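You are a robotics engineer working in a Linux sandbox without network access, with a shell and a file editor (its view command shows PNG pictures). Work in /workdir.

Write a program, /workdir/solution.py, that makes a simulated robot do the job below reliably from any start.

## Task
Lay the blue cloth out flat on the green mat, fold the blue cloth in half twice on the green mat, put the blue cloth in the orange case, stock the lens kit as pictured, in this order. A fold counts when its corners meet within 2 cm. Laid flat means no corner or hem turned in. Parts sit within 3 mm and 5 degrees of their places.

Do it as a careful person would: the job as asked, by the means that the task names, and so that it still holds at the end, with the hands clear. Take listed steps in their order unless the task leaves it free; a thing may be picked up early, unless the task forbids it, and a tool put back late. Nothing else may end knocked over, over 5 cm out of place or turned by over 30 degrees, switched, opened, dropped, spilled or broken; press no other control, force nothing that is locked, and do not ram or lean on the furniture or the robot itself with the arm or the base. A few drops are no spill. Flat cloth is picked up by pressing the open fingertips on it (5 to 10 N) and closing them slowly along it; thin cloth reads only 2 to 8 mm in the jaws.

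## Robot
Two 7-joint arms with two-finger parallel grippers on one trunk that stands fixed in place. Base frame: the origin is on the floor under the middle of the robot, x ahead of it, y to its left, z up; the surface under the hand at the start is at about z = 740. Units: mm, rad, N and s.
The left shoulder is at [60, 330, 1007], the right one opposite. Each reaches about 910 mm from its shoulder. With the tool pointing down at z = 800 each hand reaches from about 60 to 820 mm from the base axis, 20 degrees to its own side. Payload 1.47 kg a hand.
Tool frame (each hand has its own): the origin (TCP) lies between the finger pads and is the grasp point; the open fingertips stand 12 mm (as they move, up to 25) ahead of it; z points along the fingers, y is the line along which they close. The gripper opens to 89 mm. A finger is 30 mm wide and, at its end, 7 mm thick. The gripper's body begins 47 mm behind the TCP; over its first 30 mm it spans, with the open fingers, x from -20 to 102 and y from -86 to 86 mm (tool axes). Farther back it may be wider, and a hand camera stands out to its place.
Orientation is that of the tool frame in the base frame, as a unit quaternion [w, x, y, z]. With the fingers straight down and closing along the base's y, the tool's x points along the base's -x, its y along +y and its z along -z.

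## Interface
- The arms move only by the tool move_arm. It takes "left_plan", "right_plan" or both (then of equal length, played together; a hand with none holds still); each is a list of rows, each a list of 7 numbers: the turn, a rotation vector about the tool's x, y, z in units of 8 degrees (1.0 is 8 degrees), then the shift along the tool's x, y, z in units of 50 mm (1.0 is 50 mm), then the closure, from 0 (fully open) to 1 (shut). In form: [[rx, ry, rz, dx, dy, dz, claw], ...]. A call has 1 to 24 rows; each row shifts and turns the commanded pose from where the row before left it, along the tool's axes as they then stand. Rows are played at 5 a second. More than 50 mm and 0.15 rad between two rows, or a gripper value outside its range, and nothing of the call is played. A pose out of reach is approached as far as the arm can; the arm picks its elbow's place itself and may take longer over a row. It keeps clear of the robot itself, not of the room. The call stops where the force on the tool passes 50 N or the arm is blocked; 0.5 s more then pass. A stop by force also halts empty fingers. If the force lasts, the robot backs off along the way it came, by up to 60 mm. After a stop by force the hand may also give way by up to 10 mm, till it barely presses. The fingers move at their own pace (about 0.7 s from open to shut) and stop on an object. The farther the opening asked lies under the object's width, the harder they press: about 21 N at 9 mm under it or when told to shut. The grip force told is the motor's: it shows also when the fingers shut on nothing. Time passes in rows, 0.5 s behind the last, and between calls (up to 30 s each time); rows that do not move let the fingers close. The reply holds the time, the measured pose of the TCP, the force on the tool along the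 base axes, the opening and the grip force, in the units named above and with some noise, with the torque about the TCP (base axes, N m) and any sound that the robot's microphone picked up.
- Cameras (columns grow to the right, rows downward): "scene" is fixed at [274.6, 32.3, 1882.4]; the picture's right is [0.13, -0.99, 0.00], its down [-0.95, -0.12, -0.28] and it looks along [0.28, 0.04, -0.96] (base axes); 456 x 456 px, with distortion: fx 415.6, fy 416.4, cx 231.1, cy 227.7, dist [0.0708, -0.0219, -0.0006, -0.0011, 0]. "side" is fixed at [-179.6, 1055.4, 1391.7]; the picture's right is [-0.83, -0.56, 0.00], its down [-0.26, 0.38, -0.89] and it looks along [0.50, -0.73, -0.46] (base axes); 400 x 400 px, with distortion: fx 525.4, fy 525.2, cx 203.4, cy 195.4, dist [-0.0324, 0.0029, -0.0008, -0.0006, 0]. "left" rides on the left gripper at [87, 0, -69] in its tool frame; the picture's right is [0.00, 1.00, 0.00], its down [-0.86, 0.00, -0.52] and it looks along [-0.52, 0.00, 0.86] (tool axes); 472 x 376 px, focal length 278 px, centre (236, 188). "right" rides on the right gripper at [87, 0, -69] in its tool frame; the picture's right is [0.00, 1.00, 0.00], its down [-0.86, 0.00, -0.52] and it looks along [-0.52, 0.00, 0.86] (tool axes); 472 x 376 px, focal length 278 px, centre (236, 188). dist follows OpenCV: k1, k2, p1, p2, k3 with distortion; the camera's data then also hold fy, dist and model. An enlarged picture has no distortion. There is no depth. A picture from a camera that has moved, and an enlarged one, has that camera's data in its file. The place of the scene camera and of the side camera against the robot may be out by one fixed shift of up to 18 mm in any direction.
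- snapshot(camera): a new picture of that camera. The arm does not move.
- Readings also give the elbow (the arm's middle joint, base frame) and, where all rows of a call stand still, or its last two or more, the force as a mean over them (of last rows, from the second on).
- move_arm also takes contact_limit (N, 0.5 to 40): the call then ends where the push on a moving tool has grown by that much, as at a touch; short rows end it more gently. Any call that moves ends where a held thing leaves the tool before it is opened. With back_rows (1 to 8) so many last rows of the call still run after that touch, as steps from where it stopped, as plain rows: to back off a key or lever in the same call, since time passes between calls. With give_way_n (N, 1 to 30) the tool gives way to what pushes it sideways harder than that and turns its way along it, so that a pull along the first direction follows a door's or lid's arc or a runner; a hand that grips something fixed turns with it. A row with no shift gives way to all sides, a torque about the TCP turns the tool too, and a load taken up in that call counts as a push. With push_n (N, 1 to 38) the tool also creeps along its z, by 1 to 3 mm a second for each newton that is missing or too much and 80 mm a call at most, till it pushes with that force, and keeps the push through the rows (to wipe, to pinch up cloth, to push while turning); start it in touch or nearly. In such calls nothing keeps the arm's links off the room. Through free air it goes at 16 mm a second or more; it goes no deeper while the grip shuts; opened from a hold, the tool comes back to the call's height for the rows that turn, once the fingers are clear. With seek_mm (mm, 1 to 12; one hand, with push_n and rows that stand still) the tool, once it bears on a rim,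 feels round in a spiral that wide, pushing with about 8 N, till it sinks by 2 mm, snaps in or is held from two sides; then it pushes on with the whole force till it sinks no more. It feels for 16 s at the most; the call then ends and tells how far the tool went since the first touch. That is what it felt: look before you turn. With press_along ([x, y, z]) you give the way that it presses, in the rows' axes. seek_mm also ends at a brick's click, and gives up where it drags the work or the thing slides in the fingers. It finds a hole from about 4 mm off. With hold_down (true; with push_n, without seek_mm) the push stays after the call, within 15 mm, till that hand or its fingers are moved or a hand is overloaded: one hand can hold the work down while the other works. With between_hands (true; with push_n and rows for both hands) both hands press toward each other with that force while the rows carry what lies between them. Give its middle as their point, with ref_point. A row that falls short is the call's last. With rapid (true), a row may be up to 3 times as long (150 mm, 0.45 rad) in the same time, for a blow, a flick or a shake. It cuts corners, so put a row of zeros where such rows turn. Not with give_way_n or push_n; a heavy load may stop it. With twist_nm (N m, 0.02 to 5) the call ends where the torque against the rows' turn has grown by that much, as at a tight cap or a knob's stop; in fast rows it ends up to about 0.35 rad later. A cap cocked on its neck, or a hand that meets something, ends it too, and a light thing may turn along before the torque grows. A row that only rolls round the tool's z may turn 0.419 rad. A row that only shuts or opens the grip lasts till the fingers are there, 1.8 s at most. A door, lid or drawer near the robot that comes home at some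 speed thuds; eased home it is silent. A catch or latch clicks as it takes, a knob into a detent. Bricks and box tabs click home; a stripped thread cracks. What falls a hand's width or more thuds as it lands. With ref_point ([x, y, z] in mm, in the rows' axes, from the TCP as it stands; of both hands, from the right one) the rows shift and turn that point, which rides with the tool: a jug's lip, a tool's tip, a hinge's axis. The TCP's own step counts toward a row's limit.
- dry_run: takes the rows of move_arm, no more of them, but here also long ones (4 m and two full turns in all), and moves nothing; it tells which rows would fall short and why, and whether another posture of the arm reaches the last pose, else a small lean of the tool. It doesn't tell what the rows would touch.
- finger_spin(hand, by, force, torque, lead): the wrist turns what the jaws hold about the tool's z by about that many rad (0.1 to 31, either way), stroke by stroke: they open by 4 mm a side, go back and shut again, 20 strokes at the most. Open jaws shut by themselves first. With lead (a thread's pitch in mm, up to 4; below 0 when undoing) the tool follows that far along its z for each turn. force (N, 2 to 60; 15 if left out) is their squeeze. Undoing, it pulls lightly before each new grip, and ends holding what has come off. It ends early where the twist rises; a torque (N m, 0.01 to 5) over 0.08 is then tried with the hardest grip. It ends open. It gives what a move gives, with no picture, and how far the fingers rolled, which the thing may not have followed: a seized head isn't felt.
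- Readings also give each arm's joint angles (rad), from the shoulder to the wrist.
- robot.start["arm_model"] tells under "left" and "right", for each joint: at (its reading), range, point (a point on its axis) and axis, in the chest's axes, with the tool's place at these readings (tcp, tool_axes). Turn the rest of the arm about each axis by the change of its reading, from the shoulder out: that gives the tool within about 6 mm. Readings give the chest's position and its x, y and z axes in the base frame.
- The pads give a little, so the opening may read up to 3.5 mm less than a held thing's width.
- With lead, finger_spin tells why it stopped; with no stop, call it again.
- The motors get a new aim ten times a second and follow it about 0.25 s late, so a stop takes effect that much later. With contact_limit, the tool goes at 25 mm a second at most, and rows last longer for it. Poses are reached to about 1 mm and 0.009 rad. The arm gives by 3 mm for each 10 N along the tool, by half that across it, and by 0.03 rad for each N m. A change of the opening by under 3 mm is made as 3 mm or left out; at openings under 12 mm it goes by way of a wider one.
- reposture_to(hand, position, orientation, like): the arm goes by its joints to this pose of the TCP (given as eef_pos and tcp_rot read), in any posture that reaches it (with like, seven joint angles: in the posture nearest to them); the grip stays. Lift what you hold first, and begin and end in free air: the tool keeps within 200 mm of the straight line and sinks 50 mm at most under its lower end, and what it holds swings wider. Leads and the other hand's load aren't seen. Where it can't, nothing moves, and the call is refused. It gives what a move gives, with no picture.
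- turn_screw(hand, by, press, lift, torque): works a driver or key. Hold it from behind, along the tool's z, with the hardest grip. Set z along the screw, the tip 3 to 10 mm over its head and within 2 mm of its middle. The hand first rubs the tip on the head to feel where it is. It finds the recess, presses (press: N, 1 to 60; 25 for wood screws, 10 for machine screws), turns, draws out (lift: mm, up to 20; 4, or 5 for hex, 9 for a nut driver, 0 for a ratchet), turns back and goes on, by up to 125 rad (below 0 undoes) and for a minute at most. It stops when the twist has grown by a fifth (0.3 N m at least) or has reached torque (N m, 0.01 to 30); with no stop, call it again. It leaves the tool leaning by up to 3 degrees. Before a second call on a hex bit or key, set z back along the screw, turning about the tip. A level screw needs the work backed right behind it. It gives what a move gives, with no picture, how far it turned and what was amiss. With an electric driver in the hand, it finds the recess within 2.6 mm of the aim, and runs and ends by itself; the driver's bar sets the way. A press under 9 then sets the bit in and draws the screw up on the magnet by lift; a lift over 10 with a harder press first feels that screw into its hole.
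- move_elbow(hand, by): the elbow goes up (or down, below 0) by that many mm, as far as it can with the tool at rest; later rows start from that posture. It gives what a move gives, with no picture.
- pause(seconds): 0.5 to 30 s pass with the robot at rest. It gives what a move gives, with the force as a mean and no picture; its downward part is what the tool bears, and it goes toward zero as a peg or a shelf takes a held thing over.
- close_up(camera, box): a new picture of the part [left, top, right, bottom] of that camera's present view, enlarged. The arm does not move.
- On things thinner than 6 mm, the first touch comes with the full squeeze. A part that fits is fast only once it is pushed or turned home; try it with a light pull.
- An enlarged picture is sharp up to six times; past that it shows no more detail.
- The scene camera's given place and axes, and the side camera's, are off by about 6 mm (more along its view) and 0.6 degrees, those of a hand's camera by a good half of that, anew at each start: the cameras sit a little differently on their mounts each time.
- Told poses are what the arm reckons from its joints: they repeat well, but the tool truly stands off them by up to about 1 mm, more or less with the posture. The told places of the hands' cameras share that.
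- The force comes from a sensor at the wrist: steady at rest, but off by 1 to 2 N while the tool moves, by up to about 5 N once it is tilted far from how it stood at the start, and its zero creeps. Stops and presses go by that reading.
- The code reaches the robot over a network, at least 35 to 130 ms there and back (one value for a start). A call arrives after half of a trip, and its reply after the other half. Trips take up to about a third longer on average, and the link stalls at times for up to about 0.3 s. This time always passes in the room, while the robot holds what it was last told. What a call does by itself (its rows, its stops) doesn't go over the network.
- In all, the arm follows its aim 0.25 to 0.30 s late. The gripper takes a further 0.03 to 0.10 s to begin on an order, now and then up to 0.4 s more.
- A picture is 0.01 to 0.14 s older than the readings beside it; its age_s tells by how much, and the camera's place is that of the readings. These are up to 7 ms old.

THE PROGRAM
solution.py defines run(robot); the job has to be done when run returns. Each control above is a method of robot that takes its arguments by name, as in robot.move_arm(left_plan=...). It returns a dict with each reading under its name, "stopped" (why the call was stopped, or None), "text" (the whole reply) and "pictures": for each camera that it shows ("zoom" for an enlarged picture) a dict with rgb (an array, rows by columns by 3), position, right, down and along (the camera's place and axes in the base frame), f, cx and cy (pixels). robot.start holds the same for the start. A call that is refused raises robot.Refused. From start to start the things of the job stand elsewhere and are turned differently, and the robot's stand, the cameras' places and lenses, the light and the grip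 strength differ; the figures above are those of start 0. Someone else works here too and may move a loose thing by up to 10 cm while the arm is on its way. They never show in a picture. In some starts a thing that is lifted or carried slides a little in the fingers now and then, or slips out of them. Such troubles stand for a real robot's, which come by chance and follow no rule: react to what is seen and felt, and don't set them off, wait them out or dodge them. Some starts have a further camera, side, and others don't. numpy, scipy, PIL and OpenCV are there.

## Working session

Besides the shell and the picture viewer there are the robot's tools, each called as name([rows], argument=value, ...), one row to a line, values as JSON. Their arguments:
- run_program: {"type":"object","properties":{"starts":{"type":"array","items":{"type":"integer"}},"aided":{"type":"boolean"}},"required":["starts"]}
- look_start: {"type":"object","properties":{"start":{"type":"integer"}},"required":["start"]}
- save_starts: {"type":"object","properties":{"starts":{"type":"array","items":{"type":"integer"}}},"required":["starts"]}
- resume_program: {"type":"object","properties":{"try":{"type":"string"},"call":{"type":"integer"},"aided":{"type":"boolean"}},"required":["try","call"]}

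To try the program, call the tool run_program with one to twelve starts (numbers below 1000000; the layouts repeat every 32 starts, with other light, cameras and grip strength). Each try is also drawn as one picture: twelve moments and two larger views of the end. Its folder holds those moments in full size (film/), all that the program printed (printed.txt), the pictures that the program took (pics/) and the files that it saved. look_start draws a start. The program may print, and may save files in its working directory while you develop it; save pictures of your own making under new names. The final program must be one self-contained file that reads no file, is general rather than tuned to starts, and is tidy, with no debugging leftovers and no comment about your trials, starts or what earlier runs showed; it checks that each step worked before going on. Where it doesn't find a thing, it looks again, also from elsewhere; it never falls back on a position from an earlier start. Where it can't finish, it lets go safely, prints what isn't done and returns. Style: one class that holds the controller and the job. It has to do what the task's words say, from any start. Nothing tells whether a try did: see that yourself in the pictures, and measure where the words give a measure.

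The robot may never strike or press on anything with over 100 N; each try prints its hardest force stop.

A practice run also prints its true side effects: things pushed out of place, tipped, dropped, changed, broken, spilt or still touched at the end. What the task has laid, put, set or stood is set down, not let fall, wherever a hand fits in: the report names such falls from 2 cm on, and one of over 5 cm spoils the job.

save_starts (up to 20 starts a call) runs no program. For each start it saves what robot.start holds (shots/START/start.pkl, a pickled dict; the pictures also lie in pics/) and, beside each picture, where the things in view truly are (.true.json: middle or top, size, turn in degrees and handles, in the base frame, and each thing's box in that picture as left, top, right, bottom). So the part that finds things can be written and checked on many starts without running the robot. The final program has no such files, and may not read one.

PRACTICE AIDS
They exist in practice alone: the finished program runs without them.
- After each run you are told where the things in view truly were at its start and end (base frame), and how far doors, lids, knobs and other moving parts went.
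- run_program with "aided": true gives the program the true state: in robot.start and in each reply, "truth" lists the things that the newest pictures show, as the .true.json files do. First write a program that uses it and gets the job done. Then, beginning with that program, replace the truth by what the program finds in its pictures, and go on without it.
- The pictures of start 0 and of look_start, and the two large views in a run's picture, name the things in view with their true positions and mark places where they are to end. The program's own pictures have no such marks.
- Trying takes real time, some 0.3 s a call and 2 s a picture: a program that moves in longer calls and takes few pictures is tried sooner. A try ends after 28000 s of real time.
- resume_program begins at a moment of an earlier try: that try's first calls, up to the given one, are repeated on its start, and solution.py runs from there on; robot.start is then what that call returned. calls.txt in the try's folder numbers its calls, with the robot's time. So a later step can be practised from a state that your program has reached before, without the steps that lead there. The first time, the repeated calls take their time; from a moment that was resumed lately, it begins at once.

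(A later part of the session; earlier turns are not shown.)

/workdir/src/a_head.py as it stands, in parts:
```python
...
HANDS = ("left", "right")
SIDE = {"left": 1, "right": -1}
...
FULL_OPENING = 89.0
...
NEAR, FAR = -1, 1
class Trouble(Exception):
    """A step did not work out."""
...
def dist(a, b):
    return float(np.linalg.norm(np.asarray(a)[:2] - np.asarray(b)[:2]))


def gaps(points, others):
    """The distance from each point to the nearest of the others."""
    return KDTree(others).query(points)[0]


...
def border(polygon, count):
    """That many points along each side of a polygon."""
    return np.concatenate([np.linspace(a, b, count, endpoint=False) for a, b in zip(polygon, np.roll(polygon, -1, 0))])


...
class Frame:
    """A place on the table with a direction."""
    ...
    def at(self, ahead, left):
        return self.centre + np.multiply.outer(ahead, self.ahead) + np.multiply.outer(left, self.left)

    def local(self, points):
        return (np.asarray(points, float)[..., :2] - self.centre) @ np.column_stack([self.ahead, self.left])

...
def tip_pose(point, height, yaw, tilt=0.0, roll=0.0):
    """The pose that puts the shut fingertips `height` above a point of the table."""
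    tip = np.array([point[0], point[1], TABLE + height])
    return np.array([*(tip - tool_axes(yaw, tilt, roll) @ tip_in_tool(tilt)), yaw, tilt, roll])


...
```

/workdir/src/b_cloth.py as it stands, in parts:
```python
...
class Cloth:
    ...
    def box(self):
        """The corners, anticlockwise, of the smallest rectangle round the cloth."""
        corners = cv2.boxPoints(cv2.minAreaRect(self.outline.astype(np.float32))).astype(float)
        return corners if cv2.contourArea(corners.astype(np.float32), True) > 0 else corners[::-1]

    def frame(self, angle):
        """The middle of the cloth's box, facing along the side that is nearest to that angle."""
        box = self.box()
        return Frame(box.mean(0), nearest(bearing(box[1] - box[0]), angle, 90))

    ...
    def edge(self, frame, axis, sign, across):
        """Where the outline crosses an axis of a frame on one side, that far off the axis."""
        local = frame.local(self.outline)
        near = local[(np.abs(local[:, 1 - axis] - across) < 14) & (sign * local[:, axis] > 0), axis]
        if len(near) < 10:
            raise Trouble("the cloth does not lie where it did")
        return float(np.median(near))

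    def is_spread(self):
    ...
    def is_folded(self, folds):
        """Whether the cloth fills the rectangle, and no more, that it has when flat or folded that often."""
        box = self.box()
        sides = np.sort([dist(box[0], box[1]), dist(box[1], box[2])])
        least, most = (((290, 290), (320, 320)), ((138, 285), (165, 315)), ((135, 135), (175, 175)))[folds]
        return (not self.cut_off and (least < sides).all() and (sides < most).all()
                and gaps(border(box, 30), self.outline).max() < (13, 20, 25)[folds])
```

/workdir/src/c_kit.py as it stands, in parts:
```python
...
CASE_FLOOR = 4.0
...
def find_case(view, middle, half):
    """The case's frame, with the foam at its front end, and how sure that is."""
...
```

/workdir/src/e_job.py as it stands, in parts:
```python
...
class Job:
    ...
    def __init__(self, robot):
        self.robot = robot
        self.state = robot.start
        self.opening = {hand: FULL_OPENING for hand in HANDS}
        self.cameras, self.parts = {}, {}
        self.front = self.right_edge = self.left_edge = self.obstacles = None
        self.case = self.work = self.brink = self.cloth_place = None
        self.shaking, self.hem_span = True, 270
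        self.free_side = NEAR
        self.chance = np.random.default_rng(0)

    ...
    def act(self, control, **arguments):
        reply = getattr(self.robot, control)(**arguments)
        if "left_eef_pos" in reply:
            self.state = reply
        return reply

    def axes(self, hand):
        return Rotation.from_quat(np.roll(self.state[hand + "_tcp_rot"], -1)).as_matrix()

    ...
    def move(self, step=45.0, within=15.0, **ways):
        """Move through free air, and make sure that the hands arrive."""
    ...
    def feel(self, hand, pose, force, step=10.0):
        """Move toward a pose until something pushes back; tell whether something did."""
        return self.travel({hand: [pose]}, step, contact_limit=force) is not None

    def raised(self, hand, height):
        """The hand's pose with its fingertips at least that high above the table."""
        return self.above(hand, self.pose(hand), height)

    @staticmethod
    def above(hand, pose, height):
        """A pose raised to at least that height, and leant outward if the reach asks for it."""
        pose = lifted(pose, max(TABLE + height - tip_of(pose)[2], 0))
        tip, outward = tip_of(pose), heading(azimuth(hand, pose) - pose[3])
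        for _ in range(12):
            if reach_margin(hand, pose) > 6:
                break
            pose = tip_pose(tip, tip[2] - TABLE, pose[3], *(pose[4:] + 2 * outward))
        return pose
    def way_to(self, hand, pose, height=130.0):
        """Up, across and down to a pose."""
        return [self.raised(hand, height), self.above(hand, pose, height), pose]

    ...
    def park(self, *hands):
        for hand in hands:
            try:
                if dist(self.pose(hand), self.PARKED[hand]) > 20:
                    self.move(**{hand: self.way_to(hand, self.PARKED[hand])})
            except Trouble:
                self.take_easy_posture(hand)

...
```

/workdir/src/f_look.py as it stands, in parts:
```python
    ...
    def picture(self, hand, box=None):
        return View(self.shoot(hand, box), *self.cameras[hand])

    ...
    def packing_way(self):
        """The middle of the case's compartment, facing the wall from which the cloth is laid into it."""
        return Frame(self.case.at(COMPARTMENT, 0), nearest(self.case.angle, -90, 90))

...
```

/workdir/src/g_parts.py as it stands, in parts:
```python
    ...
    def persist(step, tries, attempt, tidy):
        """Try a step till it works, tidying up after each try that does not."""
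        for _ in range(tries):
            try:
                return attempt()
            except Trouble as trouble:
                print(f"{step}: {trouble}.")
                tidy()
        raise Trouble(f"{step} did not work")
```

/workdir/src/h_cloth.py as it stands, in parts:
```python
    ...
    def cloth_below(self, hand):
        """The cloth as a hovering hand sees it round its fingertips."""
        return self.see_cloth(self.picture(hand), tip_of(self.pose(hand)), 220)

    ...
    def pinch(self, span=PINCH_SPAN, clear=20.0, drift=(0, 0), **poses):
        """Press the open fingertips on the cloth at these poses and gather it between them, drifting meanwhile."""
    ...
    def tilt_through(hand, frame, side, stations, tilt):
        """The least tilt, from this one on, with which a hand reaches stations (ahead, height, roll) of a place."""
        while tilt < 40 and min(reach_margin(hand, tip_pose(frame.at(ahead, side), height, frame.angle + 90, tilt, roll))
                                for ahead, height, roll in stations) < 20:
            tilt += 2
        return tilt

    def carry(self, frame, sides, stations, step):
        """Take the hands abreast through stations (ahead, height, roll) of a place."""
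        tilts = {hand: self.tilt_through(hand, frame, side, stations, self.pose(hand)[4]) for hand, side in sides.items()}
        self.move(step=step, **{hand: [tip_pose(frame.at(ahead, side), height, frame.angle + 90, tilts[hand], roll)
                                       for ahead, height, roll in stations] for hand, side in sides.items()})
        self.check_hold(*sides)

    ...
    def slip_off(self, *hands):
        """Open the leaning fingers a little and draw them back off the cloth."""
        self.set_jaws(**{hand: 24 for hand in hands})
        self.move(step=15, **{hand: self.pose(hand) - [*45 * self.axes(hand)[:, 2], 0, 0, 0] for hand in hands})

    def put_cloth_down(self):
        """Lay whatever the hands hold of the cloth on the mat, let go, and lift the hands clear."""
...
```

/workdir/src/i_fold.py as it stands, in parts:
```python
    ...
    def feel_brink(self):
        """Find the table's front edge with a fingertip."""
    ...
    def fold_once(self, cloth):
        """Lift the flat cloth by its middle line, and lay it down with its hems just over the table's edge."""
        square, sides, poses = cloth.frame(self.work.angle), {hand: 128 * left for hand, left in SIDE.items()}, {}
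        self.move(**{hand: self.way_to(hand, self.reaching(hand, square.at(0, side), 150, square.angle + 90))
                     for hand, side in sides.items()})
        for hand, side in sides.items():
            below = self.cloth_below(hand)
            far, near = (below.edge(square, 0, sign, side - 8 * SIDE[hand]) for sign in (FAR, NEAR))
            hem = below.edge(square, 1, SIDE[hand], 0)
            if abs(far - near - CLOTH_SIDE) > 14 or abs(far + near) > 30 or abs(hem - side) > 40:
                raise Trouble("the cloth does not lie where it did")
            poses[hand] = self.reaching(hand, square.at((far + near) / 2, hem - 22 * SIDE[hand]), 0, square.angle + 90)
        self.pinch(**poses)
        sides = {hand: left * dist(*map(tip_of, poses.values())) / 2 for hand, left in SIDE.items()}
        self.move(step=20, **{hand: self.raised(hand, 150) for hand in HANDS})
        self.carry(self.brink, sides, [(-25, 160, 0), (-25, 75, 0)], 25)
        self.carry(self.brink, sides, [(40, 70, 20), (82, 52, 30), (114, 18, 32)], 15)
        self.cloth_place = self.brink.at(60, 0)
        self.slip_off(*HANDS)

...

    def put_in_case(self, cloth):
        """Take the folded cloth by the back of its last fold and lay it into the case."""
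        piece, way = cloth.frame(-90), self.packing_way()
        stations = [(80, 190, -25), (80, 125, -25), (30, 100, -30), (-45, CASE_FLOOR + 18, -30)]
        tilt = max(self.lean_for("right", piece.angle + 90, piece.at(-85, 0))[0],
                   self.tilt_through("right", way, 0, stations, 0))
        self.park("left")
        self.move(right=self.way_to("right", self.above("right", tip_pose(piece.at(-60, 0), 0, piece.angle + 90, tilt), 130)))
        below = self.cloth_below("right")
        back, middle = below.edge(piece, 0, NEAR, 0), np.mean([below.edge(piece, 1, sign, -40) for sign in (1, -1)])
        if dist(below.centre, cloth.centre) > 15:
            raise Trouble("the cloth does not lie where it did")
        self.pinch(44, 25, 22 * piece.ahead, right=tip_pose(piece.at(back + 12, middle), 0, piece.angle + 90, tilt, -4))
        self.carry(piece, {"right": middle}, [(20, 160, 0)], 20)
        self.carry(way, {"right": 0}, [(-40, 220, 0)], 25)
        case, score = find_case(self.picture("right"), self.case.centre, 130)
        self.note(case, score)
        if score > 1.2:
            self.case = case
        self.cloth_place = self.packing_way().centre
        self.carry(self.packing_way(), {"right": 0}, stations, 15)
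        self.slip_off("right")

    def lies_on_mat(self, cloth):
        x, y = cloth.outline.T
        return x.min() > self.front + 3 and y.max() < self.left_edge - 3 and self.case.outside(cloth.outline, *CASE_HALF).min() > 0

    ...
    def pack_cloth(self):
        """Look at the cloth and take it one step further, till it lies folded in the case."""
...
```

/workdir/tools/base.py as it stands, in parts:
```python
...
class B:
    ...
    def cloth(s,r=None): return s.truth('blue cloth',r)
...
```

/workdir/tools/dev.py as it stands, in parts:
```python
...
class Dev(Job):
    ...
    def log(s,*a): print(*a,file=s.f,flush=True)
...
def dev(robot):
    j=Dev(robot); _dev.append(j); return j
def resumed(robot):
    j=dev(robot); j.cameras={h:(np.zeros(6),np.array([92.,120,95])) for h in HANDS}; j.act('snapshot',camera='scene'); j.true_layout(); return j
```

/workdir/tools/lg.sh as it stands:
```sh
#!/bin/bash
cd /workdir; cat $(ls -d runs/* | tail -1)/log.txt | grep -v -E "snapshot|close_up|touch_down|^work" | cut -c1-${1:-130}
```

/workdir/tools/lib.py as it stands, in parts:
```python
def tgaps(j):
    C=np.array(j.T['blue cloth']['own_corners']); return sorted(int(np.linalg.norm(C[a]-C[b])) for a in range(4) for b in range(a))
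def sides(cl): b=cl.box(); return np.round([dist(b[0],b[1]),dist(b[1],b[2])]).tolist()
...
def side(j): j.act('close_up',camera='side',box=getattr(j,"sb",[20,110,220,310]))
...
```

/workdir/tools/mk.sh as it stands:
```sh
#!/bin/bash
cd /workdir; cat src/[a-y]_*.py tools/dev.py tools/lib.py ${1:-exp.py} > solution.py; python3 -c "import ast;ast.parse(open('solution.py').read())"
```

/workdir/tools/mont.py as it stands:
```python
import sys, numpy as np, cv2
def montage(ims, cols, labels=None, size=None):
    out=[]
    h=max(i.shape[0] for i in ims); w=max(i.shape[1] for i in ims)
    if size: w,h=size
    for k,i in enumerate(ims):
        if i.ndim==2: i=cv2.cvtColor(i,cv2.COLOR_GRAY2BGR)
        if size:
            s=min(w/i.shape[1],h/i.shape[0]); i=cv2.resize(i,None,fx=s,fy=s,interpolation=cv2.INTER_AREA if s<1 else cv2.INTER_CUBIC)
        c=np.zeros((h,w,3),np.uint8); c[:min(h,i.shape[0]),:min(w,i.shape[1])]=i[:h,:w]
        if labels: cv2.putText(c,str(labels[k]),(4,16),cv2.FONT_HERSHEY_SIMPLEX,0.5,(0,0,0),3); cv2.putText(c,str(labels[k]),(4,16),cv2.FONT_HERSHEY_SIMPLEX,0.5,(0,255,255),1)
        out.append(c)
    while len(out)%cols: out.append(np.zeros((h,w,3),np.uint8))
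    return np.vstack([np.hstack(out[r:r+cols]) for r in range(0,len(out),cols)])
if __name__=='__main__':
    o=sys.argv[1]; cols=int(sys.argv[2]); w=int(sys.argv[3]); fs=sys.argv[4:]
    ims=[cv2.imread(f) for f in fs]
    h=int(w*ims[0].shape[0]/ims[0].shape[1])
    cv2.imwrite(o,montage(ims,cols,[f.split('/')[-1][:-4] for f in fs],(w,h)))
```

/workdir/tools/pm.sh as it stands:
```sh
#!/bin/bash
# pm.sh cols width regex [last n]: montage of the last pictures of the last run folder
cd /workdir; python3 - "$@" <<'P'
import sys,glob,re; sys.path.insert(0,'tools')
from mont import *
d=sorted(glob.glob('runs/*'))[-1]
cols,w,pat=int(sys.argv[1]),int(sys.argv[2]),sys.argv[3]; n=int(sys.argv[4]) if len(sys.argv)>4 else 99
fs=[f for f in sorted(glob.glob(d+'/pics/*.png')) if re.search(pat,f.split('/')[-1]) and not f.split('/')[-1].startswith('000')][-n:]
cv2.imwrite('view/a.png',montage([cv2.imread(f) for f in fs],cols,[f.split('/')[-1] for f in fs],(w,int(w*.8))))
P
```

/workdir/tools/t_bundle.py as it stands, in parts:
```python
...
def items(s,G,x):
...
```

```bash
cd /workdir && python3 - <<'E'
s=open('src/i_fold.py').read()
old=s[s.index('    def put_in_case('):s.index('    def lies_on_mat(')]
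new='''    def put_in_case(self, cloth):
        """Take the folded cloth by the back of its last fold and lay it into the case."""
        piece, way = cloth.frame(-90), self.packing_way()
        stations = [(80, 190, -25), (80, 125, -25), (30, 100, -30), (-45, CASE_FLOOR + 18, -30)]
        tilts = {hand: self.tilt_through(hand, way, 0, stations, self.tilt_through(hand, piece, 0, [(-75, 0, 0), (-30, 130, 0)], 0))
                 for hand in HANDS}
        hand, other = sorted(HANDS, key=tilts.get)
        yaw, tilt = piece.angle + 90, tilts[hand] and max(tilts[hand], 8)
        self.park(other)
        self.move(**{hand: self.way_to(hand, tip_pose(piece.at(-30, 0), 130, yaw, tilt))})
        below = self.cloth_below(hand)
        back, middle = below.edge(piece, 0, NEAR, 0), np.mean([below.edge(piece, 1, sign, -40) for sign in (1, -1)])
        if dist(below.centre, cloth.centre) > 15:
            raise Trouble("the cloth does not lie where it did")
        self.pinch(44, 25, 22 * piece.ahead, **{hand: tip_pose(piece.at(back + 12, middle), 0, yaw, tilt, -4)})
        self.carry(piece, {hand: middle}, [(20, 160, 0)], 20)
        self.carry(way, {hand: 0}, [(-40, 220, 0)], 25)
        case, score = find_case(self.picture(hand), self.case.centre, 130)
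        self.note(case, score)
        if score > 1.2:
            self.case = case
        self.cloth_place = self.packing_way().centre
        self.carry(self.packing_way(), {hand: 0}, stations, 15)
        self.slip_off(hand)

'''
s=s.replace(old,new)
open('src/i_fold.py','w').write(s)

s=open('src/e_job.py').read()
s=s.replace("        self.shaking, self.hem_span = True, 270\n","        self.shaking, self.hem_span, self.goes = True, 270, 45\n")
s=s.replace('''    def axes(self, hand):''','''    def tell(self, text):
        print(text)

    def note(self, *things):
        pass

    def axes(self, hand):''')
open('src/e_job.py','w').write(s)
s=open('src/g_parts.py').read()
s=s.replace('''    @staticmethod
    def persist(step, tries, attempt, tidy):''','''    def persist(self, step, tries, attempt, tidy):''').replace('print(f"{step}: {trouble}.")','self.tell(f"{step}: {trouble}.")')
open('src/g_parts.py','w').write(s)

s=open('tools/dev.py').read()
s=s.replace('''    taps=[]
''','''    taps=[]
    story=[]
    def tell(s,t): s.log('## TELL',t); s.story.append('!')
    def note(s,*a): s.log('## note',*[round(x,1) if isinstance(x,float) else x for x in a])
    def look_at_cloth(s):
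        cl=super().look_at_cloth(); t=s.T.get('blue cloth')
        if t:
            g=tgaps(s); b=cl.box(); s.last=(t['lies_open'],g)
            s.log('## LOOK open %.2f gaps'%t['lies_open'],g,'sides',sides(cl),'gap %.0f'%gaps(border(b,30),cl.outline).max(),'area %.2f'%(cl.area/9e4),[k for k in range(3) if cl.is_folded(k)],'top',t['top_z']-740)
            s.story.append('%d'%(t['lies_open']*100) if g[1]>45 else '[%d]'%g[1] if g[-1]>70 else '[[%d]]'%g[-1])
            if g[1]<45: s.keep('fold',cl=cl.outline,truth=t,view=s.zoomed(cl))
        return cl
    def zoomed(s,cl): return None
    kept=[]
    def keep(s,name,**k):
        import pickle; s.kept.append((name,s.n,k)); pickle.dump(s.kept,open('kept.pkl','wb'))
''')
s+='''
def _story(name,letter):
    old=getattr(Job,name)
    def new(s,*a,**k):
        if hasattr(s,'story'): s.story.append(letter); s.log('## '+name)
        return old(s,*a,**k)
    setattr(Job,name,new)
for _n,_l in dict(draw_out='D',lay_away='A',lay_toward='T',drag='g',fold_once='F',fold_again='G',put_in_case='C').items(): _story(_n,_l)
def guarded(j,f):
    try: f()
    except Exception as e:
        import traceback; j.log(traceback.format_exc()); j.story.append(repr(e))
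    print(' '.join(j.story),'%.0fs'%(_time.time()-j.t0))
'''
open('tools/dev.py','w').write(s)
E
cat > exp.py <<'E'
def run(robot):
    j=resumed(robot)
    def f():
        j.cloth_place=j.work.centre; j.goes=4; j.log(j.brink); j.feel_brink(); j.log(j.brink); j.pack_cloth()
    guarded(j,f)
E
tools/mk.sh; git add -A src tools >/dev/null; git commit -qm "cloth pipeline" 
```

```text
bash: git: command not found
bash: git: command not found
```

resume_program(try="018_start14", call=77, aided=true)

```text
start 14: the program ran to its end; ended at 359 s after 69 calls; force stops 0; side effects: none; picture: runs/057_start14/film.png
truly, at the start (base frame, mm): blue cloth middle [627.0, -12.0, 762.0], its own corners [[585.0, 70.0, 742.0], [581.0, -25.0, 741.0], [645.0, -141.0, 741.0], [726.0, 49.0, 741.0]], 26% lying open; green mat top [675.0, -195.0, 740.0], turned 90.0 degrees; orange case top [654.0, -460.0, 744.0], turned 82.0 degrees; lens kit case middle [649.0, -498.0, 754.0], turned -98.0 degrees; lens fluid bottle middle [440.0, -330.0, 778.0], turned 69.0 degrees; swab tube middle [527.0, -308.0, 781.0], turned -157.0 degrees; tissue pot middle [486.0, -400.0, 763.0], turned -135.0 degrees; pen torch middle [471.0, -605.0, 772.0], turned -140.0 degrees; pocket microscope middle [428.0, -512.0, 764.0], turned 123.0 degrees
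truly, at the end (base frame, mm): blue cloth middle [657.0, -463.0, 751.0], its own corners [[578.0, -510.0, 745.0], [586.0, -536.0, 745.0], [579.0, -517.0, 748.0], [588.0, -511.0, 745.0]], 25% lying open; green mat top [675.0, -195.0, 740.0], turned 90.0 degrees; orange case top [654.0, -460.0, 744.0], turned 82.0 degrees; lens kit case middle [649.0, -498.0, 754.0], turned -98.0 degrees; lens fluid bottle middle [440.0, -330.0, 778.0], turned 69.0 degrees; swab tube middle [527.0, -308.0, 781.0], turned -157.0 degrees; tissue pot middle [486.0, -400.0, 763.0], turned -135.0 degrees; pen torch middle [471.0, -605.0, 772.0], turned -140.0 degrees; pocket microscope middle [428.0, -512.0, 764.0], turned 123.0 degrees
100 F [9] G [[14]] C [[27]] 280s
```

```bash
cd /workdir && tools/lg.sh 170 | head -70
```

```text
Frame(centre=array([355.,  85.]), angle=0)
2 t214 move<park<feel_brink L[399, 480, 292, 20, 0, 0] F[0, 0, 0] w88.8 
3 t219 move<feel_brink R[335, 63, -9, 90, 0, -40] F[0, 0, 0] w50.4 
4 t222 feel<feel_brink R[377, 63, -10, 90, 0, -40] F[-2, 0, 1] w50.4 stopped in row 13 (right hand): the force on the tool changed by as much as was asked; the commanded
5 t224 move<feel_brink R[334, 62, 147, 90, 0, -40] F[0, 0, 0] w50.4 
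Frame(centre=array([355.8,  85. ]), angle=0)
6 t228 move<park<look_at_cloth R[380, -330, 295, 20, 0, 0] F[0, 0, 0] w50.4 
7 t231 move<look_down<look_at_cloth L[526, -10, 459, 0, 19, 0] F[-1, 0, 0] w88.8 
## LOOK open 1.00 gaps [291, 292, 292, 294, 412, 413] sides [298.0, 296.0] gap 8 area 0.96 [0] top 7.0
## fold_once
10 t236 move<fold_once<pack_cloth L[566, 119, 150, 90, 0, 0] F[0, 0, 0] w88.8 R[564, -138, 149, 90, 0, 0] F[0, 0, 0] w50.4 
18 t248 pinch<fold_once<pack_cloth L[565, 116, 0, 90, 0, 0] F[-1, 1, 7] w1.9 R[562, -76, 0, 90, 0, 0] F[-2, 0, 8] w1.9 
19 t249 move<pinch<fold_once L[563, 117, 20, 90, 0, 0] F[0, -1, 0] w1.9 R[561, -77, 21, 90, 0, 0] F[0, 0, 0] w1.9 
20 t251 move<fold_once<pack_cloth L[564, 116, 150, 90, 0, 0] F[0, 0, 0] w1.9 R[561, -77, 150, 90, 0, 0] F[0, 0, 0] w1.9 
21 t255 move<carry<fold_once L[330, 182, 74, 90, 0, 0] F[0, 0, 0] w1.9 R[331, -11, 74, 90, 0, 0] F[0, 0, 0] w1.9 
22 t258 move<carry<fold_once L[471, 183, 18, 90, 0, 32] F[1, 0, 0] w1.9 R[470, -13, 18, 90, 0, 32] F[0, 0, 0] w1.9 
23 t259 set_jaws<slip_off<fold_once L[471, 183, 18, 90, 0, 32] F[1, 0, 0] w24.0 R[470, -12, 18, 90, 0, 32] F[0, 0, 0] w24.0 
24 t260 move<slip_off<fold_once L[495, 182, 57, 90, 0, 32] F[2, 0, 0] w24.0 R[494, -13, 57, 90, 0, 32] F[-1, 0, 0] w24.0 
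25 t261 move<put_cloth_down<pack_cloth L[495, 182, 131, 90, 0, 32] F[1, 0, 0] w24.0 R[494, -13, 131, 90, 0, 32] F[0, 0, 0] w24.0 
26 t265 move<park<look_at_cloth R[380, -329, 296, 20, 0, 0] F[0, 0, 0] w88.8 
27 t270 move<look_down<look_at_cloth L[353, 86, 460, 0, 19, 0] F[-1, 0, 0] w88.8 
## LOOK open 0.51 gaps [2, 9, 290, 291, 292, 293] sides [297.0, 147.0] gap 8 area 0.47 [1] top 8.0
## fold_again
30 t274 move<fold_again<pack_cloth L[466, 57, 130, 0, 0, 0] F[0, 0, 0] w88.8 
## note -10.8 130.2 -27.5
33 t279 move<fold_again<pack_cloth R[330, 35, 37, 90, 0, -40] F[0, 1, 0] w49.9 
34 t281 move<fold_again<pack_cloth R[373, 36, -10, 90, 0, -40] F[-1, 0, 0] w49.9 
35 t283 move<fold_again<pack_cloth R[376, 35, 13, 90, 0, -40] F[0, 0, 0] w49.9 
36 t286 fold_again<pack_cloth R[358, 35, 0, 90, 0, -40] F[0, -2, 7] w4.8 
39 t299 pinch<fold_again<pack_cloth L[465, 57, 1, 0, 0, 0] F[-1, 1, 7] w7.7 
40 t300 move<pinch<fold_again L[463, 58, 21, 0, 0, 0] F[-3, 0, -1] w1.9 
41 t306 move<fold_again<pack_cloth L[511, 95, 76, 0, 0, -32] F[-1, -1, 0] w1.9 R[405, 74, 73, 90, 0, -40] F[1, 1, 0] w1.9 
42 t308 move<fold_again<pack_cloth L[509, 199, 16, 0, 0, -35] F[-2, -2, 0] w1.9 R[404, 178, 11, 90, 0, -40] F[2, 0, 0] w1.9 
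43 t309 set_jaws<slip_off<fold_again L[511, 199, 16, 0, 0, -35] F[0, -2, 1] w24.0 R[403, 179, 12, 90, 0, -40] F[0, 1, 2] w24.0 
44 t311 move<slip_off<fold_again L[510, 226, 54, 0, 0, -35] F[0, -2, 0] w24.0 R[374, 178, 46, 90, 0, -40] F[0, 0, 0] w24.0 
45 t312 move<put_cloth_down<pack_cloth L[510, 225, 129, 0, 0, -35] F[1, -1, 0] w24.0 R[375, 178, 131, 90, 0, -40] F[0, 0, 0] w24.0 
46 t316 move<park<look_at_cloth R[381, -330, 294, 20, 0, 0] F[-1, 1, 0] w88.8 
47 t319 move<look_down<look_at_cloth L[403, 141, 460, 0, 19, 0] F[-1, 0, 0] w88.8 
## LOOK open 0.25 gaps [6, 6, 9, 10, 10, 14] sides [152.0, 150.0] gap 12 area 0.24 [2] top 24.0
## put_in_case
50 t323 move<park<put_in_case L[400, 480, 295, 20, 0, 0] F[0, -1, 0] w88.8 
51 t327 move<put_in_case<pack_cloth R[453, 176, 130, -5, 0, 0] F[0, 0, 0] w88.8 
56 t335 pinch<put_in_case<pack_cloth R[445, 190, 1, -5, 0, -3] F[-1, 3, 7] w9.6 
57 t336 move<pinch<put_in_case R[444, 185, 18, -5, 0, -4] F[0, 0, 0] w2.9 
58 t338 move<carry<put_in_case R[440, 128, 161, -5, 0, 0] F[0, 0, 0] w2.9 
59 t343 move<carry<put_in_case R[661, -421, 219, -8, 0, 0] F[-1, 0, 0] w2.9 
## note Frame(centre=array([ 644., -497.]), angle=-98.0) 1.4
62 t350 move<carry<put_in_case R[653, -423, 32, -8, 0, -30] F[-1, 0, 0] w2.9 
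63 t351 move<carry<put_in_case R[655, -414, 22, -8, 0, -30] F[-1, 0, 1] w2.9 
64 t352 set_jaws<slip_off<put_in_case R[655, -413, 22, -8, 0, -30] F[-1, 0, 0] w23.5 
65 t354 move<slip_off<put_in_case R[658, -392, 61, -8, 0, -30] F[0, 0, 0] w23.5 
66 t354 move<put_cloth_down<pack_cloth R[658, -392, 129, -8, 0, -30] F[-1, 0, 0] w23.5 
67 t358 move<look_down<look_at_cloth R[587, -459, 459, 0, 19, 0] F[0, 0, 0] w88.8 
## LOOK open 0.25 gaps [7, 10, 11, 20, 25, 27] sides [148.0, 162.0] gap 21 area 0.24 [2] top 34.0
```

```bash
cd /workdir && grep -E "close_up|snapshot" runs/057_*/log.txt | tail -6 | cut -c1-150; tools/pm.sh 3 600 'zoom|right|left' 40; ls runs/057_*/pics | grep png | tr '\n' ' ' | tail -c 600
```

```text
29 close_up [[344, 205, 733], [342, -86, 729], [345, -88, 738], [344, 204, 735]] 0.51 748.0
32 snapshot [[344, 205, 733], [342, -86, 729], [345, -88, 738], [344, 204, 735]] 0.51 748.0
49 close_up [[375, 79, 741], [368, 87, 741], [373, 84, 744], [376, 93, 741]] 0.25 764.0
53 snapshot [[375, 79, 741], [368, 87, 741], [373, 84, 744], [376, 93, 741]] 0.25 764.0
61 snapshot [[597, -421, 834], [601, -422, 828], [598, -430, 847], [610, -416, 835]] 0.07 981.0
69 close_up [[578, -510, 745], [586, -536, 745], [579, -517, 748], [588, -511, 745]] 0.25 774.0
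105_zoom.png 106_scene.png 115_zoom.png 119_left.png 121_right.png 138_zoom.png 141_left.png 161_zoom.png 165_right.png 174_right.png 183_zoom.png 
```

```bash
cd /workdir && tools/pm.sh 3 600 'zoom|right|left' 6
```

```text
(no output)
```

View /workdir/view/a.png

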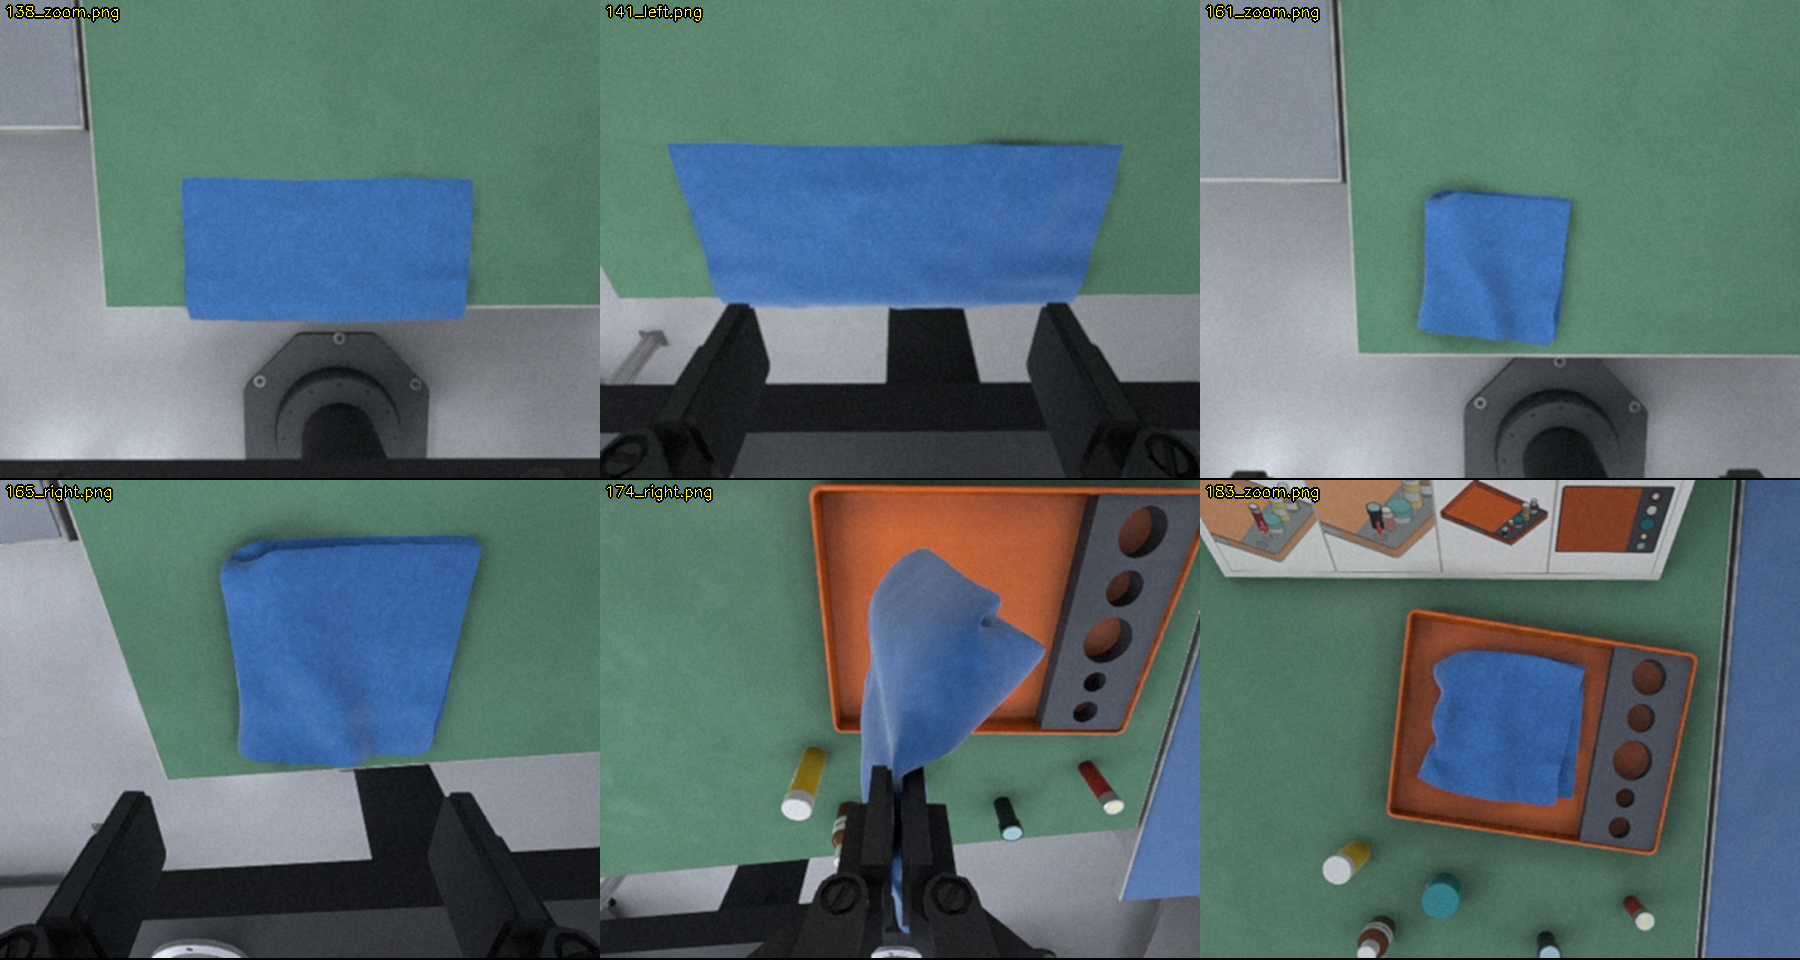

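```bash
cd /workdir && sed -n '120,130p' runs/057_*/calls.txt | cut -c1-100; python3 - <<'E'
s=open('src/b_cloth.py').read()
s=s.replace('''        near = local[(np.abs(local[:, 1 - axis] - across) < 14) & (sign * local[:, axis] > 0), axis]
        if len(near) < 10:
            raise Trouble("the cloth does not lie where it did")
        return float(np.median(near))
''','''        reach = sign * local[np.abs(local[:, 1 - axis] - across) < 14, axis]
        if len(reach) < 10:
            raise Trouble("the cloth does not lie where it did")
        return sign * float(np.median(reach[reach > reach.max() - 10]))
''')
open('src/b_cloth.py','w').write(s)
s=open('src/i_fold.py').read()
s=s.replace('''        square, sides, poses = cloth.frame(self.work.angle), {hand: 128 * left for hand, left in SIDE.items()}, {}
''','''        square, sides, poses = cloth.frame(self.work.angle), {hand: 128 * left for hand, left in SIDE.items()}, {}
        self.opening.update({hand: FULL_OPENING for hand in HANDS})
''')
open('src/i_fold.py','w').write(s)
E
cat >> tools/lib.py <<'E'
def cl_loc(j,name,F):
    j.act('snapshot',camera='scene'); C=np.array(j.T['blue cloth']['own_corners']); L=np.c_[F.local(C),C[:,2]-740]
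    j.log('##',name,np.round(L-[*L.mean(0)[:2],0]).astype(int).tolist(),'mean',L.mean(0)[:2].round(),'max',tgaps(j)[-1],'top',j.T['blue cloth']['top_z']-740); return tgaps(j)[-1]
def try_carry(j,hand,angle,depth=34,shift=0,stations=None,push=None,yaw=None,dest=None,roll=-4):
    """grip the piece's edge on the side opposite to `angle`, carry, lay down toward that side"""
    cloth=j.look_at_cloth(); piece=cloth.frame(angle); j.park('left' if hand=='right' else 'right')
    back=cloth.edge(piece,0,NEAR,0); span=depth+10
    g=[cl_loc(j,'before',piece)]
    j.pinch(span,25,span/2*piece.ahead,**{hand:tip_pose(piece.at(back+depth-span/2,shift),0,piece.angle+90,0,roll)}); g.append(cl_loc(j,'pinched',piece)); side(j)
    j.carry(piece,{hand:shift},[(20,160,0)],20); g.append(cl_loc(j,'hang',piece)); side(j)
    way=Frame(np.array(dest[:2],float),dest[2])
    j.carry(way,{hand:shift},[(40,190,-10)],25)
    j.carry(way,{hand:shift},stations or [(80,190,-25),(80,121,-25),(30,96,-30),(-45,18,-30)],15); g.append(cl_loc(j,'laid',way)); side(j)
    j.slip_off(hand); j.put_cloth_down(); g.append(cl_loc(j,'free',way)); j.cloth_place=way.centre
    j.story.append(str(g))
E
cat > exp.py <<'E'
def run(robot):
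    j=resumed(robot); j.sb=[120,140,300,320]
    def f():
        j.cloth_place=j.brink.at(110,55)
        try_carry(j,'left',90,dest=(520,100,90))
        try_carry(j,'left',90,dest=(520,100,90))
        j.look_at_cloth()
    guarded(j,f)
E
tools/mk.sh
```

```text
120 309.3 s move_arm
121 310.7 s move_arm
122 311.9 s move_arm
123 315.9 s move_arm
124 319.0 s move_arm
125 320.1 s pause
126 320.1 s close_up
127 323.1 s move_arm
128 326.6 s move_arm
129 327.7 s pause
130 327.7 s snapshot
```

```bash
cd /workdir && sed -i "s/'left',90,dest=(520,100,90)/'left',-270,dest=(480,100,-270)/" exp.py && tools/mk.sh
```

```text
(no output)
```

resume_program(try="057_start14", call=124, aided=true)

```text
start 14: the program ran to its end; ended at 389 s after 50 calls; force stops 0; side effects: none; picture: runs/058_start14/film.png
truly, at the start (base frame, mm): blue cloth middle [627.0, -12.0, 762.0], its own corners [[585.0, 70.0, 742.0], [581.0, -25.0, 741.0], [645.0, -141.0, 741.0], [726.0, 49.0, 741.0]], 26% lying open; green mat top [675.0, -195.0, 740.0], turned 90.0 degrees; orange case top [654.0, -460.0, 744.0], turned 82.0 degrees; lens kit case middle [649.0, -498.0, 754.0], turned -98.0 degrees; lens fluid bottle middle [440.0, -330.0, 778.0], turned 69.0 degrees; swab tube middle [527.0, -308.0, 781.0], turned -157.0 degrees; tissue pot middle [486.0, -400.0, 763.0], turned -135.0 degrees; pen torch middle [471.0, -605.0, 772.0], turned -140.0 degrees; pocket microscope middle [428.0, -512.0, 764.0], turned 123.0 degrees
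truly, at the end (base frame, mm): blue cloth middle [472.0, 134.0, 747.0], its own corners [[381.0, 92.0, 741.0], [425.0, 141.0, 744.0], [435.0, 29.0, 741.0], [377.0, 104.0, 743.0]], 28% lying open; green mat top [675.0, -195.0, 740.0], turned 90.0 degrees; orange case top [654.0, -460.0, 744.0], turned 82.0 degrees; lens kit case middle [649.0, -498.0, 754.0], turned -98.0 degrees; lens fluid bottle middle [440.0, -330.0, 778.0], turned 69.0 degrees; swab tube middle [527.0, -308.0, 781.0], turned -157.0 degrees; tissue pot middle [486.0, -400.0, 763.0], turned -135.0 degrees; pen torch middle [471.0, -605.0, 772.0], turned -140.0 degrees; pocket microscope middle [428.0, -512.0, 764.0], turned 123.0 degrees
[[14]] [14, 34, 181, 89, 86] [23] [86, 85, 197, 114, 112] 28 125s
```

```bash
cd /workdir && tools/lg.sh 170 | grep -E "##|Trouble|pinch<|rror"; tools/pm.sh 5 360 'zoom' 9
```

```text
## LOOK open 0.25 gaps [6, 6, 9, 10, 10, 14] sides [152.0, 150.0] gap 12 area 0.24 [2] top 24.0
## before [[-7, -3, 1], [1, 5, 1], [-2, 0, 4], [7, -2, 1]] mean [-66.  73.] max 14 top 24.0
## pinched [[2, -11, 28], [-6, 2, 31], [2, 4, 38], [2, 6, 4]] mean [-59.  64.] max 34 top 41.0
## hang [[-26, 3, 1], [18, -13, 167], [31, 0, 174], [-22, 10, 4]] mean [-35.  61.] max 181 top 182.0
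## laid [[24, 23, 1], [-26, -31, 1], [-38, -19, 11], [38, 28, 3]] mean [-34.  75.] max 89 top 32.0
## free [[25, 19, 1], [-27, -32, 1], [-38, -12, 4], [39, 24, 3]] mean [-35.  79.] max 86 top 22.0
## LOOK open 0.30 gaps [15, 23, 70, 72, 85, 86] sides [169.0, 180.0] gap 35 area 0.28 [] top 22.0
## before [[25, 19, 1], [-26, -32, 1], [-38, -12, 4], [39, 25, 3]] mean [-48.  62.] max 86 top 22.0
## pinched [[21, 19, 1], [-32, -31, 11], [-22, -12, 48], [33, 24, 2]] mean [-43.  63.] max 85 top 50.0
## hang [[5, 19, 1], [-50, -29, 1], [27, -14, 182], [17, 23, 3]] mean [-26.  63.] max 197 top 186.0
## laid [[1, 22, 1], [49, -22, 5], [-62, -26, 32], [13, 26, 3]] mean [-9. 77.] max 114 top 39.0
## free [[1, 24, 1], [49, -21, 4], [-62, -30, 1], [13, 28, 3]] mean [-8. 76.] max 112 top 33.0
## LOOK open 0.28 gaps [12, 60, 65, 82, 94, 112] sides [180.0, 174.0] gap 56 area 0.27 [] top 33.0
```

View /workdir/view/a.png

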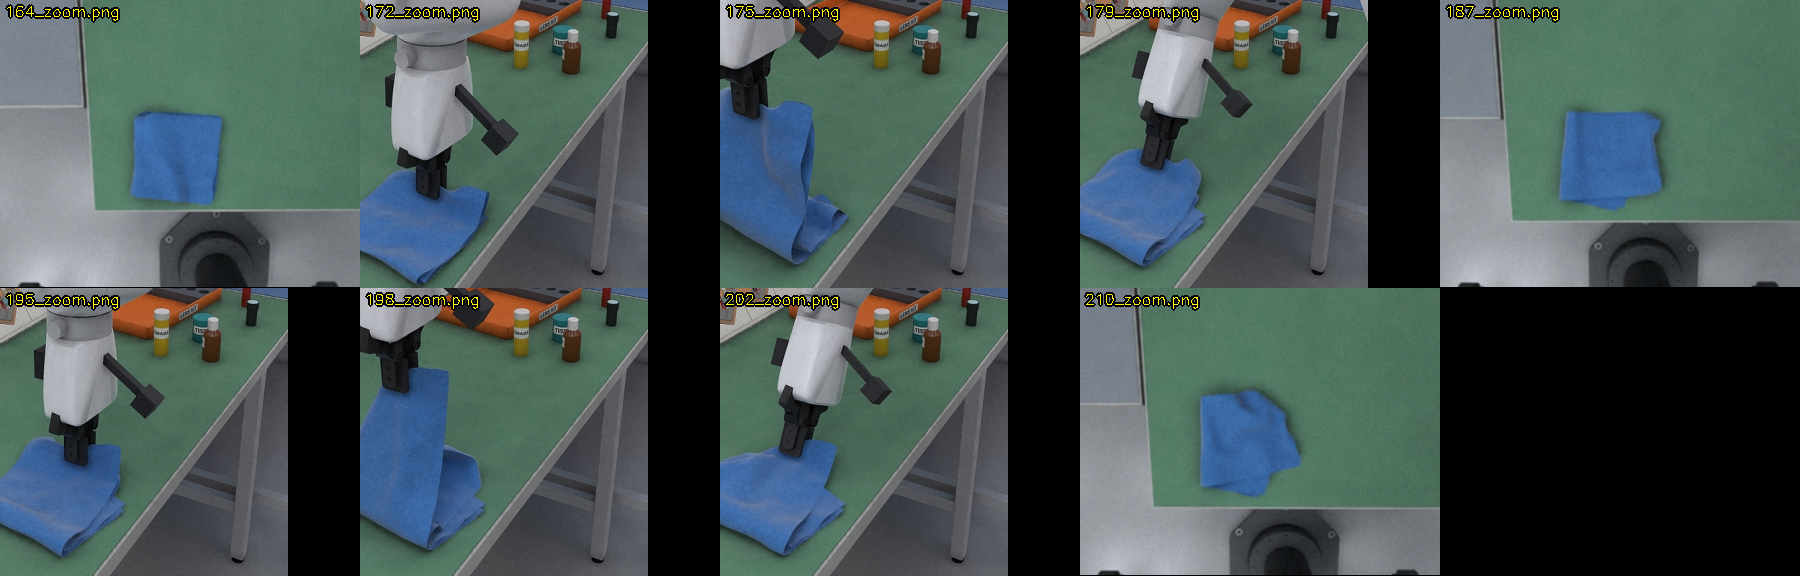

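```bash
cd /workdir && cat > exp.py <<'E'
def run(robot):
    j=resumed(robot); j.sb=[90,140,300,350]
    def f():
        j.cloth_place=j.brink.at(110,55)
        st=[(80,190,-25),(80,121,-25),(30,96,-30),(-45,18,-30),(-85,18,-30)]
        try_carry(j,'right',-90,dest=(480,80,-90),stations=st,depth=24)
        try_carry(j,'right',-90,dest=(480,80,-90),stations=st,depth=24)
        try_carry(j,'right',-90,dest=(480,80,-90),stations=st,depth=24)
        j.look_at_cloth()
    guarded(j,f)
E
tools/mk.sh
```

```text
(no output)
```

resume_program(try="057_start14", call=124, aided=true)

```text
start 14: the program ran to its end; ended at 430 s after 73 calls; force stops 0; side effects: none; picture: runs/059_start14/film.png
truly, at the start (base frame, mm): blue cloth middle [627.0, -12.0, 762.0], its own corners [[585.0, 70.0, 742.0], [581.0, -25.0, 741.0], [645.0, -141.0, 741.0], [726.0, 49.0, 741.0]], 26% lying open; green mat top [675.0, -195.0, 740.0], turned 90.0 degrees; orange case top [654.0, -460.0, 744.0], turned 82.0 degrees; lens kit case middle [649.0, -498.0, 754.0], turned -98.0 degrees; lens fluid bottle middle [440.0, -330.0, 778.0], turned 69.0 degrees; swab tube middle [527.0, -308.0, 781.0], turned -157.0 degrees; tissue pot middle [486.0, -400.0, 763.0], turned -135.0 degrees; pen torch middle [471.0, -605.0, 772.0], turned -140.0 degrees; pocket microscope middle [428.0, -512.0, 764.0], turned 123.0 degrees
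truly, at the end (base frame, mm): blue cloth middle [526.0, 77.0, 757.0], its own corners [[513.0, 35.0, 741.0], [574.0, -19.0, 741.0], [439.0, 88.0, 741.0], [500.0, 40.0, 741.0]], 26% lying open; green mat top [675.0, -195.0, 740.0], turned 90.0 degrees; orange case top [654.0, -460.0, 744.0], turned 82.0 degrees; lens kit case middle [649.0, -498.0, 754.0], turned -98.0 degrees; lens fluid bottle middle [440.0, -330.0, 778.0], turned 69.0 degrees; swab tube middle [527.0, -308.0, 781.0], turned -157.0 degrees; tissue pot middle [486.0, -400.0, 763.0], turned -135.0 degrees; pen torch middle [471.0, -605.0, 772.0], turned -140.0 degrees; pocket microscope middle [428.0, -512.0, 764.0], turned 123.0 degrees
[[14]] [14, 16, 46, 73, 73] [27] [73, 76, 102, 55, 54] [[54]] [54, 64, 132, 168, 172] 26 209s
```

```bash
cd /workdir && tools/lg.sh 170 | grep -E "##|Trouble|rror"; tools/pm.sh 4 400 'zoom' 12
```

```text
## LOOK open 0.25 gaps [6, 6, 9, 10, 10, 14] sides [152.0, 150.0] gap 12 area 0.24 [2] top 24.0
## before [[7, 3, 1], [-1, -5, 1], [2, 0, 4], [-7, 2, 1]] mean [ 66. -73.] max 14 top 24.0
## pinched [[9, 4, 1], [4, -5, 1], [-6, -3, 3], [-7, 4, 1]] mean [ 67. -76.] max 16 top 35.0
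## hang [[-8, 4, 25], [-8, -3, 26], [25, -11, 54], [-9, 9, 33]] mean [ 31. -74.] max 46 top 175.0
## laid [[-2, 17, 1], [2, -10, 1], [-3, -40, 1], [3, 33, 1]] mean [ 33. -17.] max 73 top 40.0
## free [[-2, 17, 1], [2, -10, 1], [-3, -40, 1], [3, 33, 1]] mean [ 33. -17.] max 73 top 37.0
## LOOK open 0.23 gaps [16, 27, 30, 43, 57, 73] sides [159.0, 144.0] gap 26 area 0.22 [] top 37.0
## before [[-1, 17, 1], [2, -10, 1], [-5, -40, 1], [4, 33, 1]] mean [ 60. -34.] max 73 top 37.0
## pinched [[-2, 17, 1], [1, -11, 1], [-5, -41, 1], [6, 35, 0]] mean [ 59. -35.] max 76 top 34.0
## hang [[29, 17, 1], [22, 0, 1], [-39, -38, 54], [-12, 21, 4]] mean [ 38. -44.] max 102 top 166.0
## laid [[2, 22, 1], [18, 8, 3], [-21, -28, 9], [2, -2, 5]] mean [ 42. -34.] max 55 top 75.0
## free [[1, 22, 1], [17, 8, 1], [-20, -28, 4], [3, -1, 1]] mean [ 43. -33.] max 54 top 71.0
## LOOK open 0.18 gaps [16, 21, 23, 35, 51, 54] sides [166.0, 124.0] gap 37 area 0.17 [] top 71.0
## before [[5, 21, 1], [18, 4, 1], [-25, -24, 4], [2, -2, 1]] mean [ 45. -32.] max 54 top 71.0
## pinched [[9, 22, 1], [22, 5, 1], [-35, -25, 1], [4, -2, 1]] mean [ 42. -33.] max 64 top 62.0
## hang [[22, 16, 1], [40, 14, 0], [-26, -50, 96], [-36, 20, 18]] mean [ 25. -24.] max 132 top 182.0
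## laid [[0, 6, 1], [54, 67, 1], [-50, -66, 1], [-4, -6, 0]] mean [45. 27.] max 168 top 44.0
## free [[1, 6, 1], [55, 68, 1], [-52, -68, 1], [-4, -6, 1]] mean [44. 26.] max 172 top 41.0
## LOOK open 0.26 gaps [13, 77, 81, 91, 94, 172] sides [235.0, 132.0] gap 57 area 0.25 [] top 41.0
```

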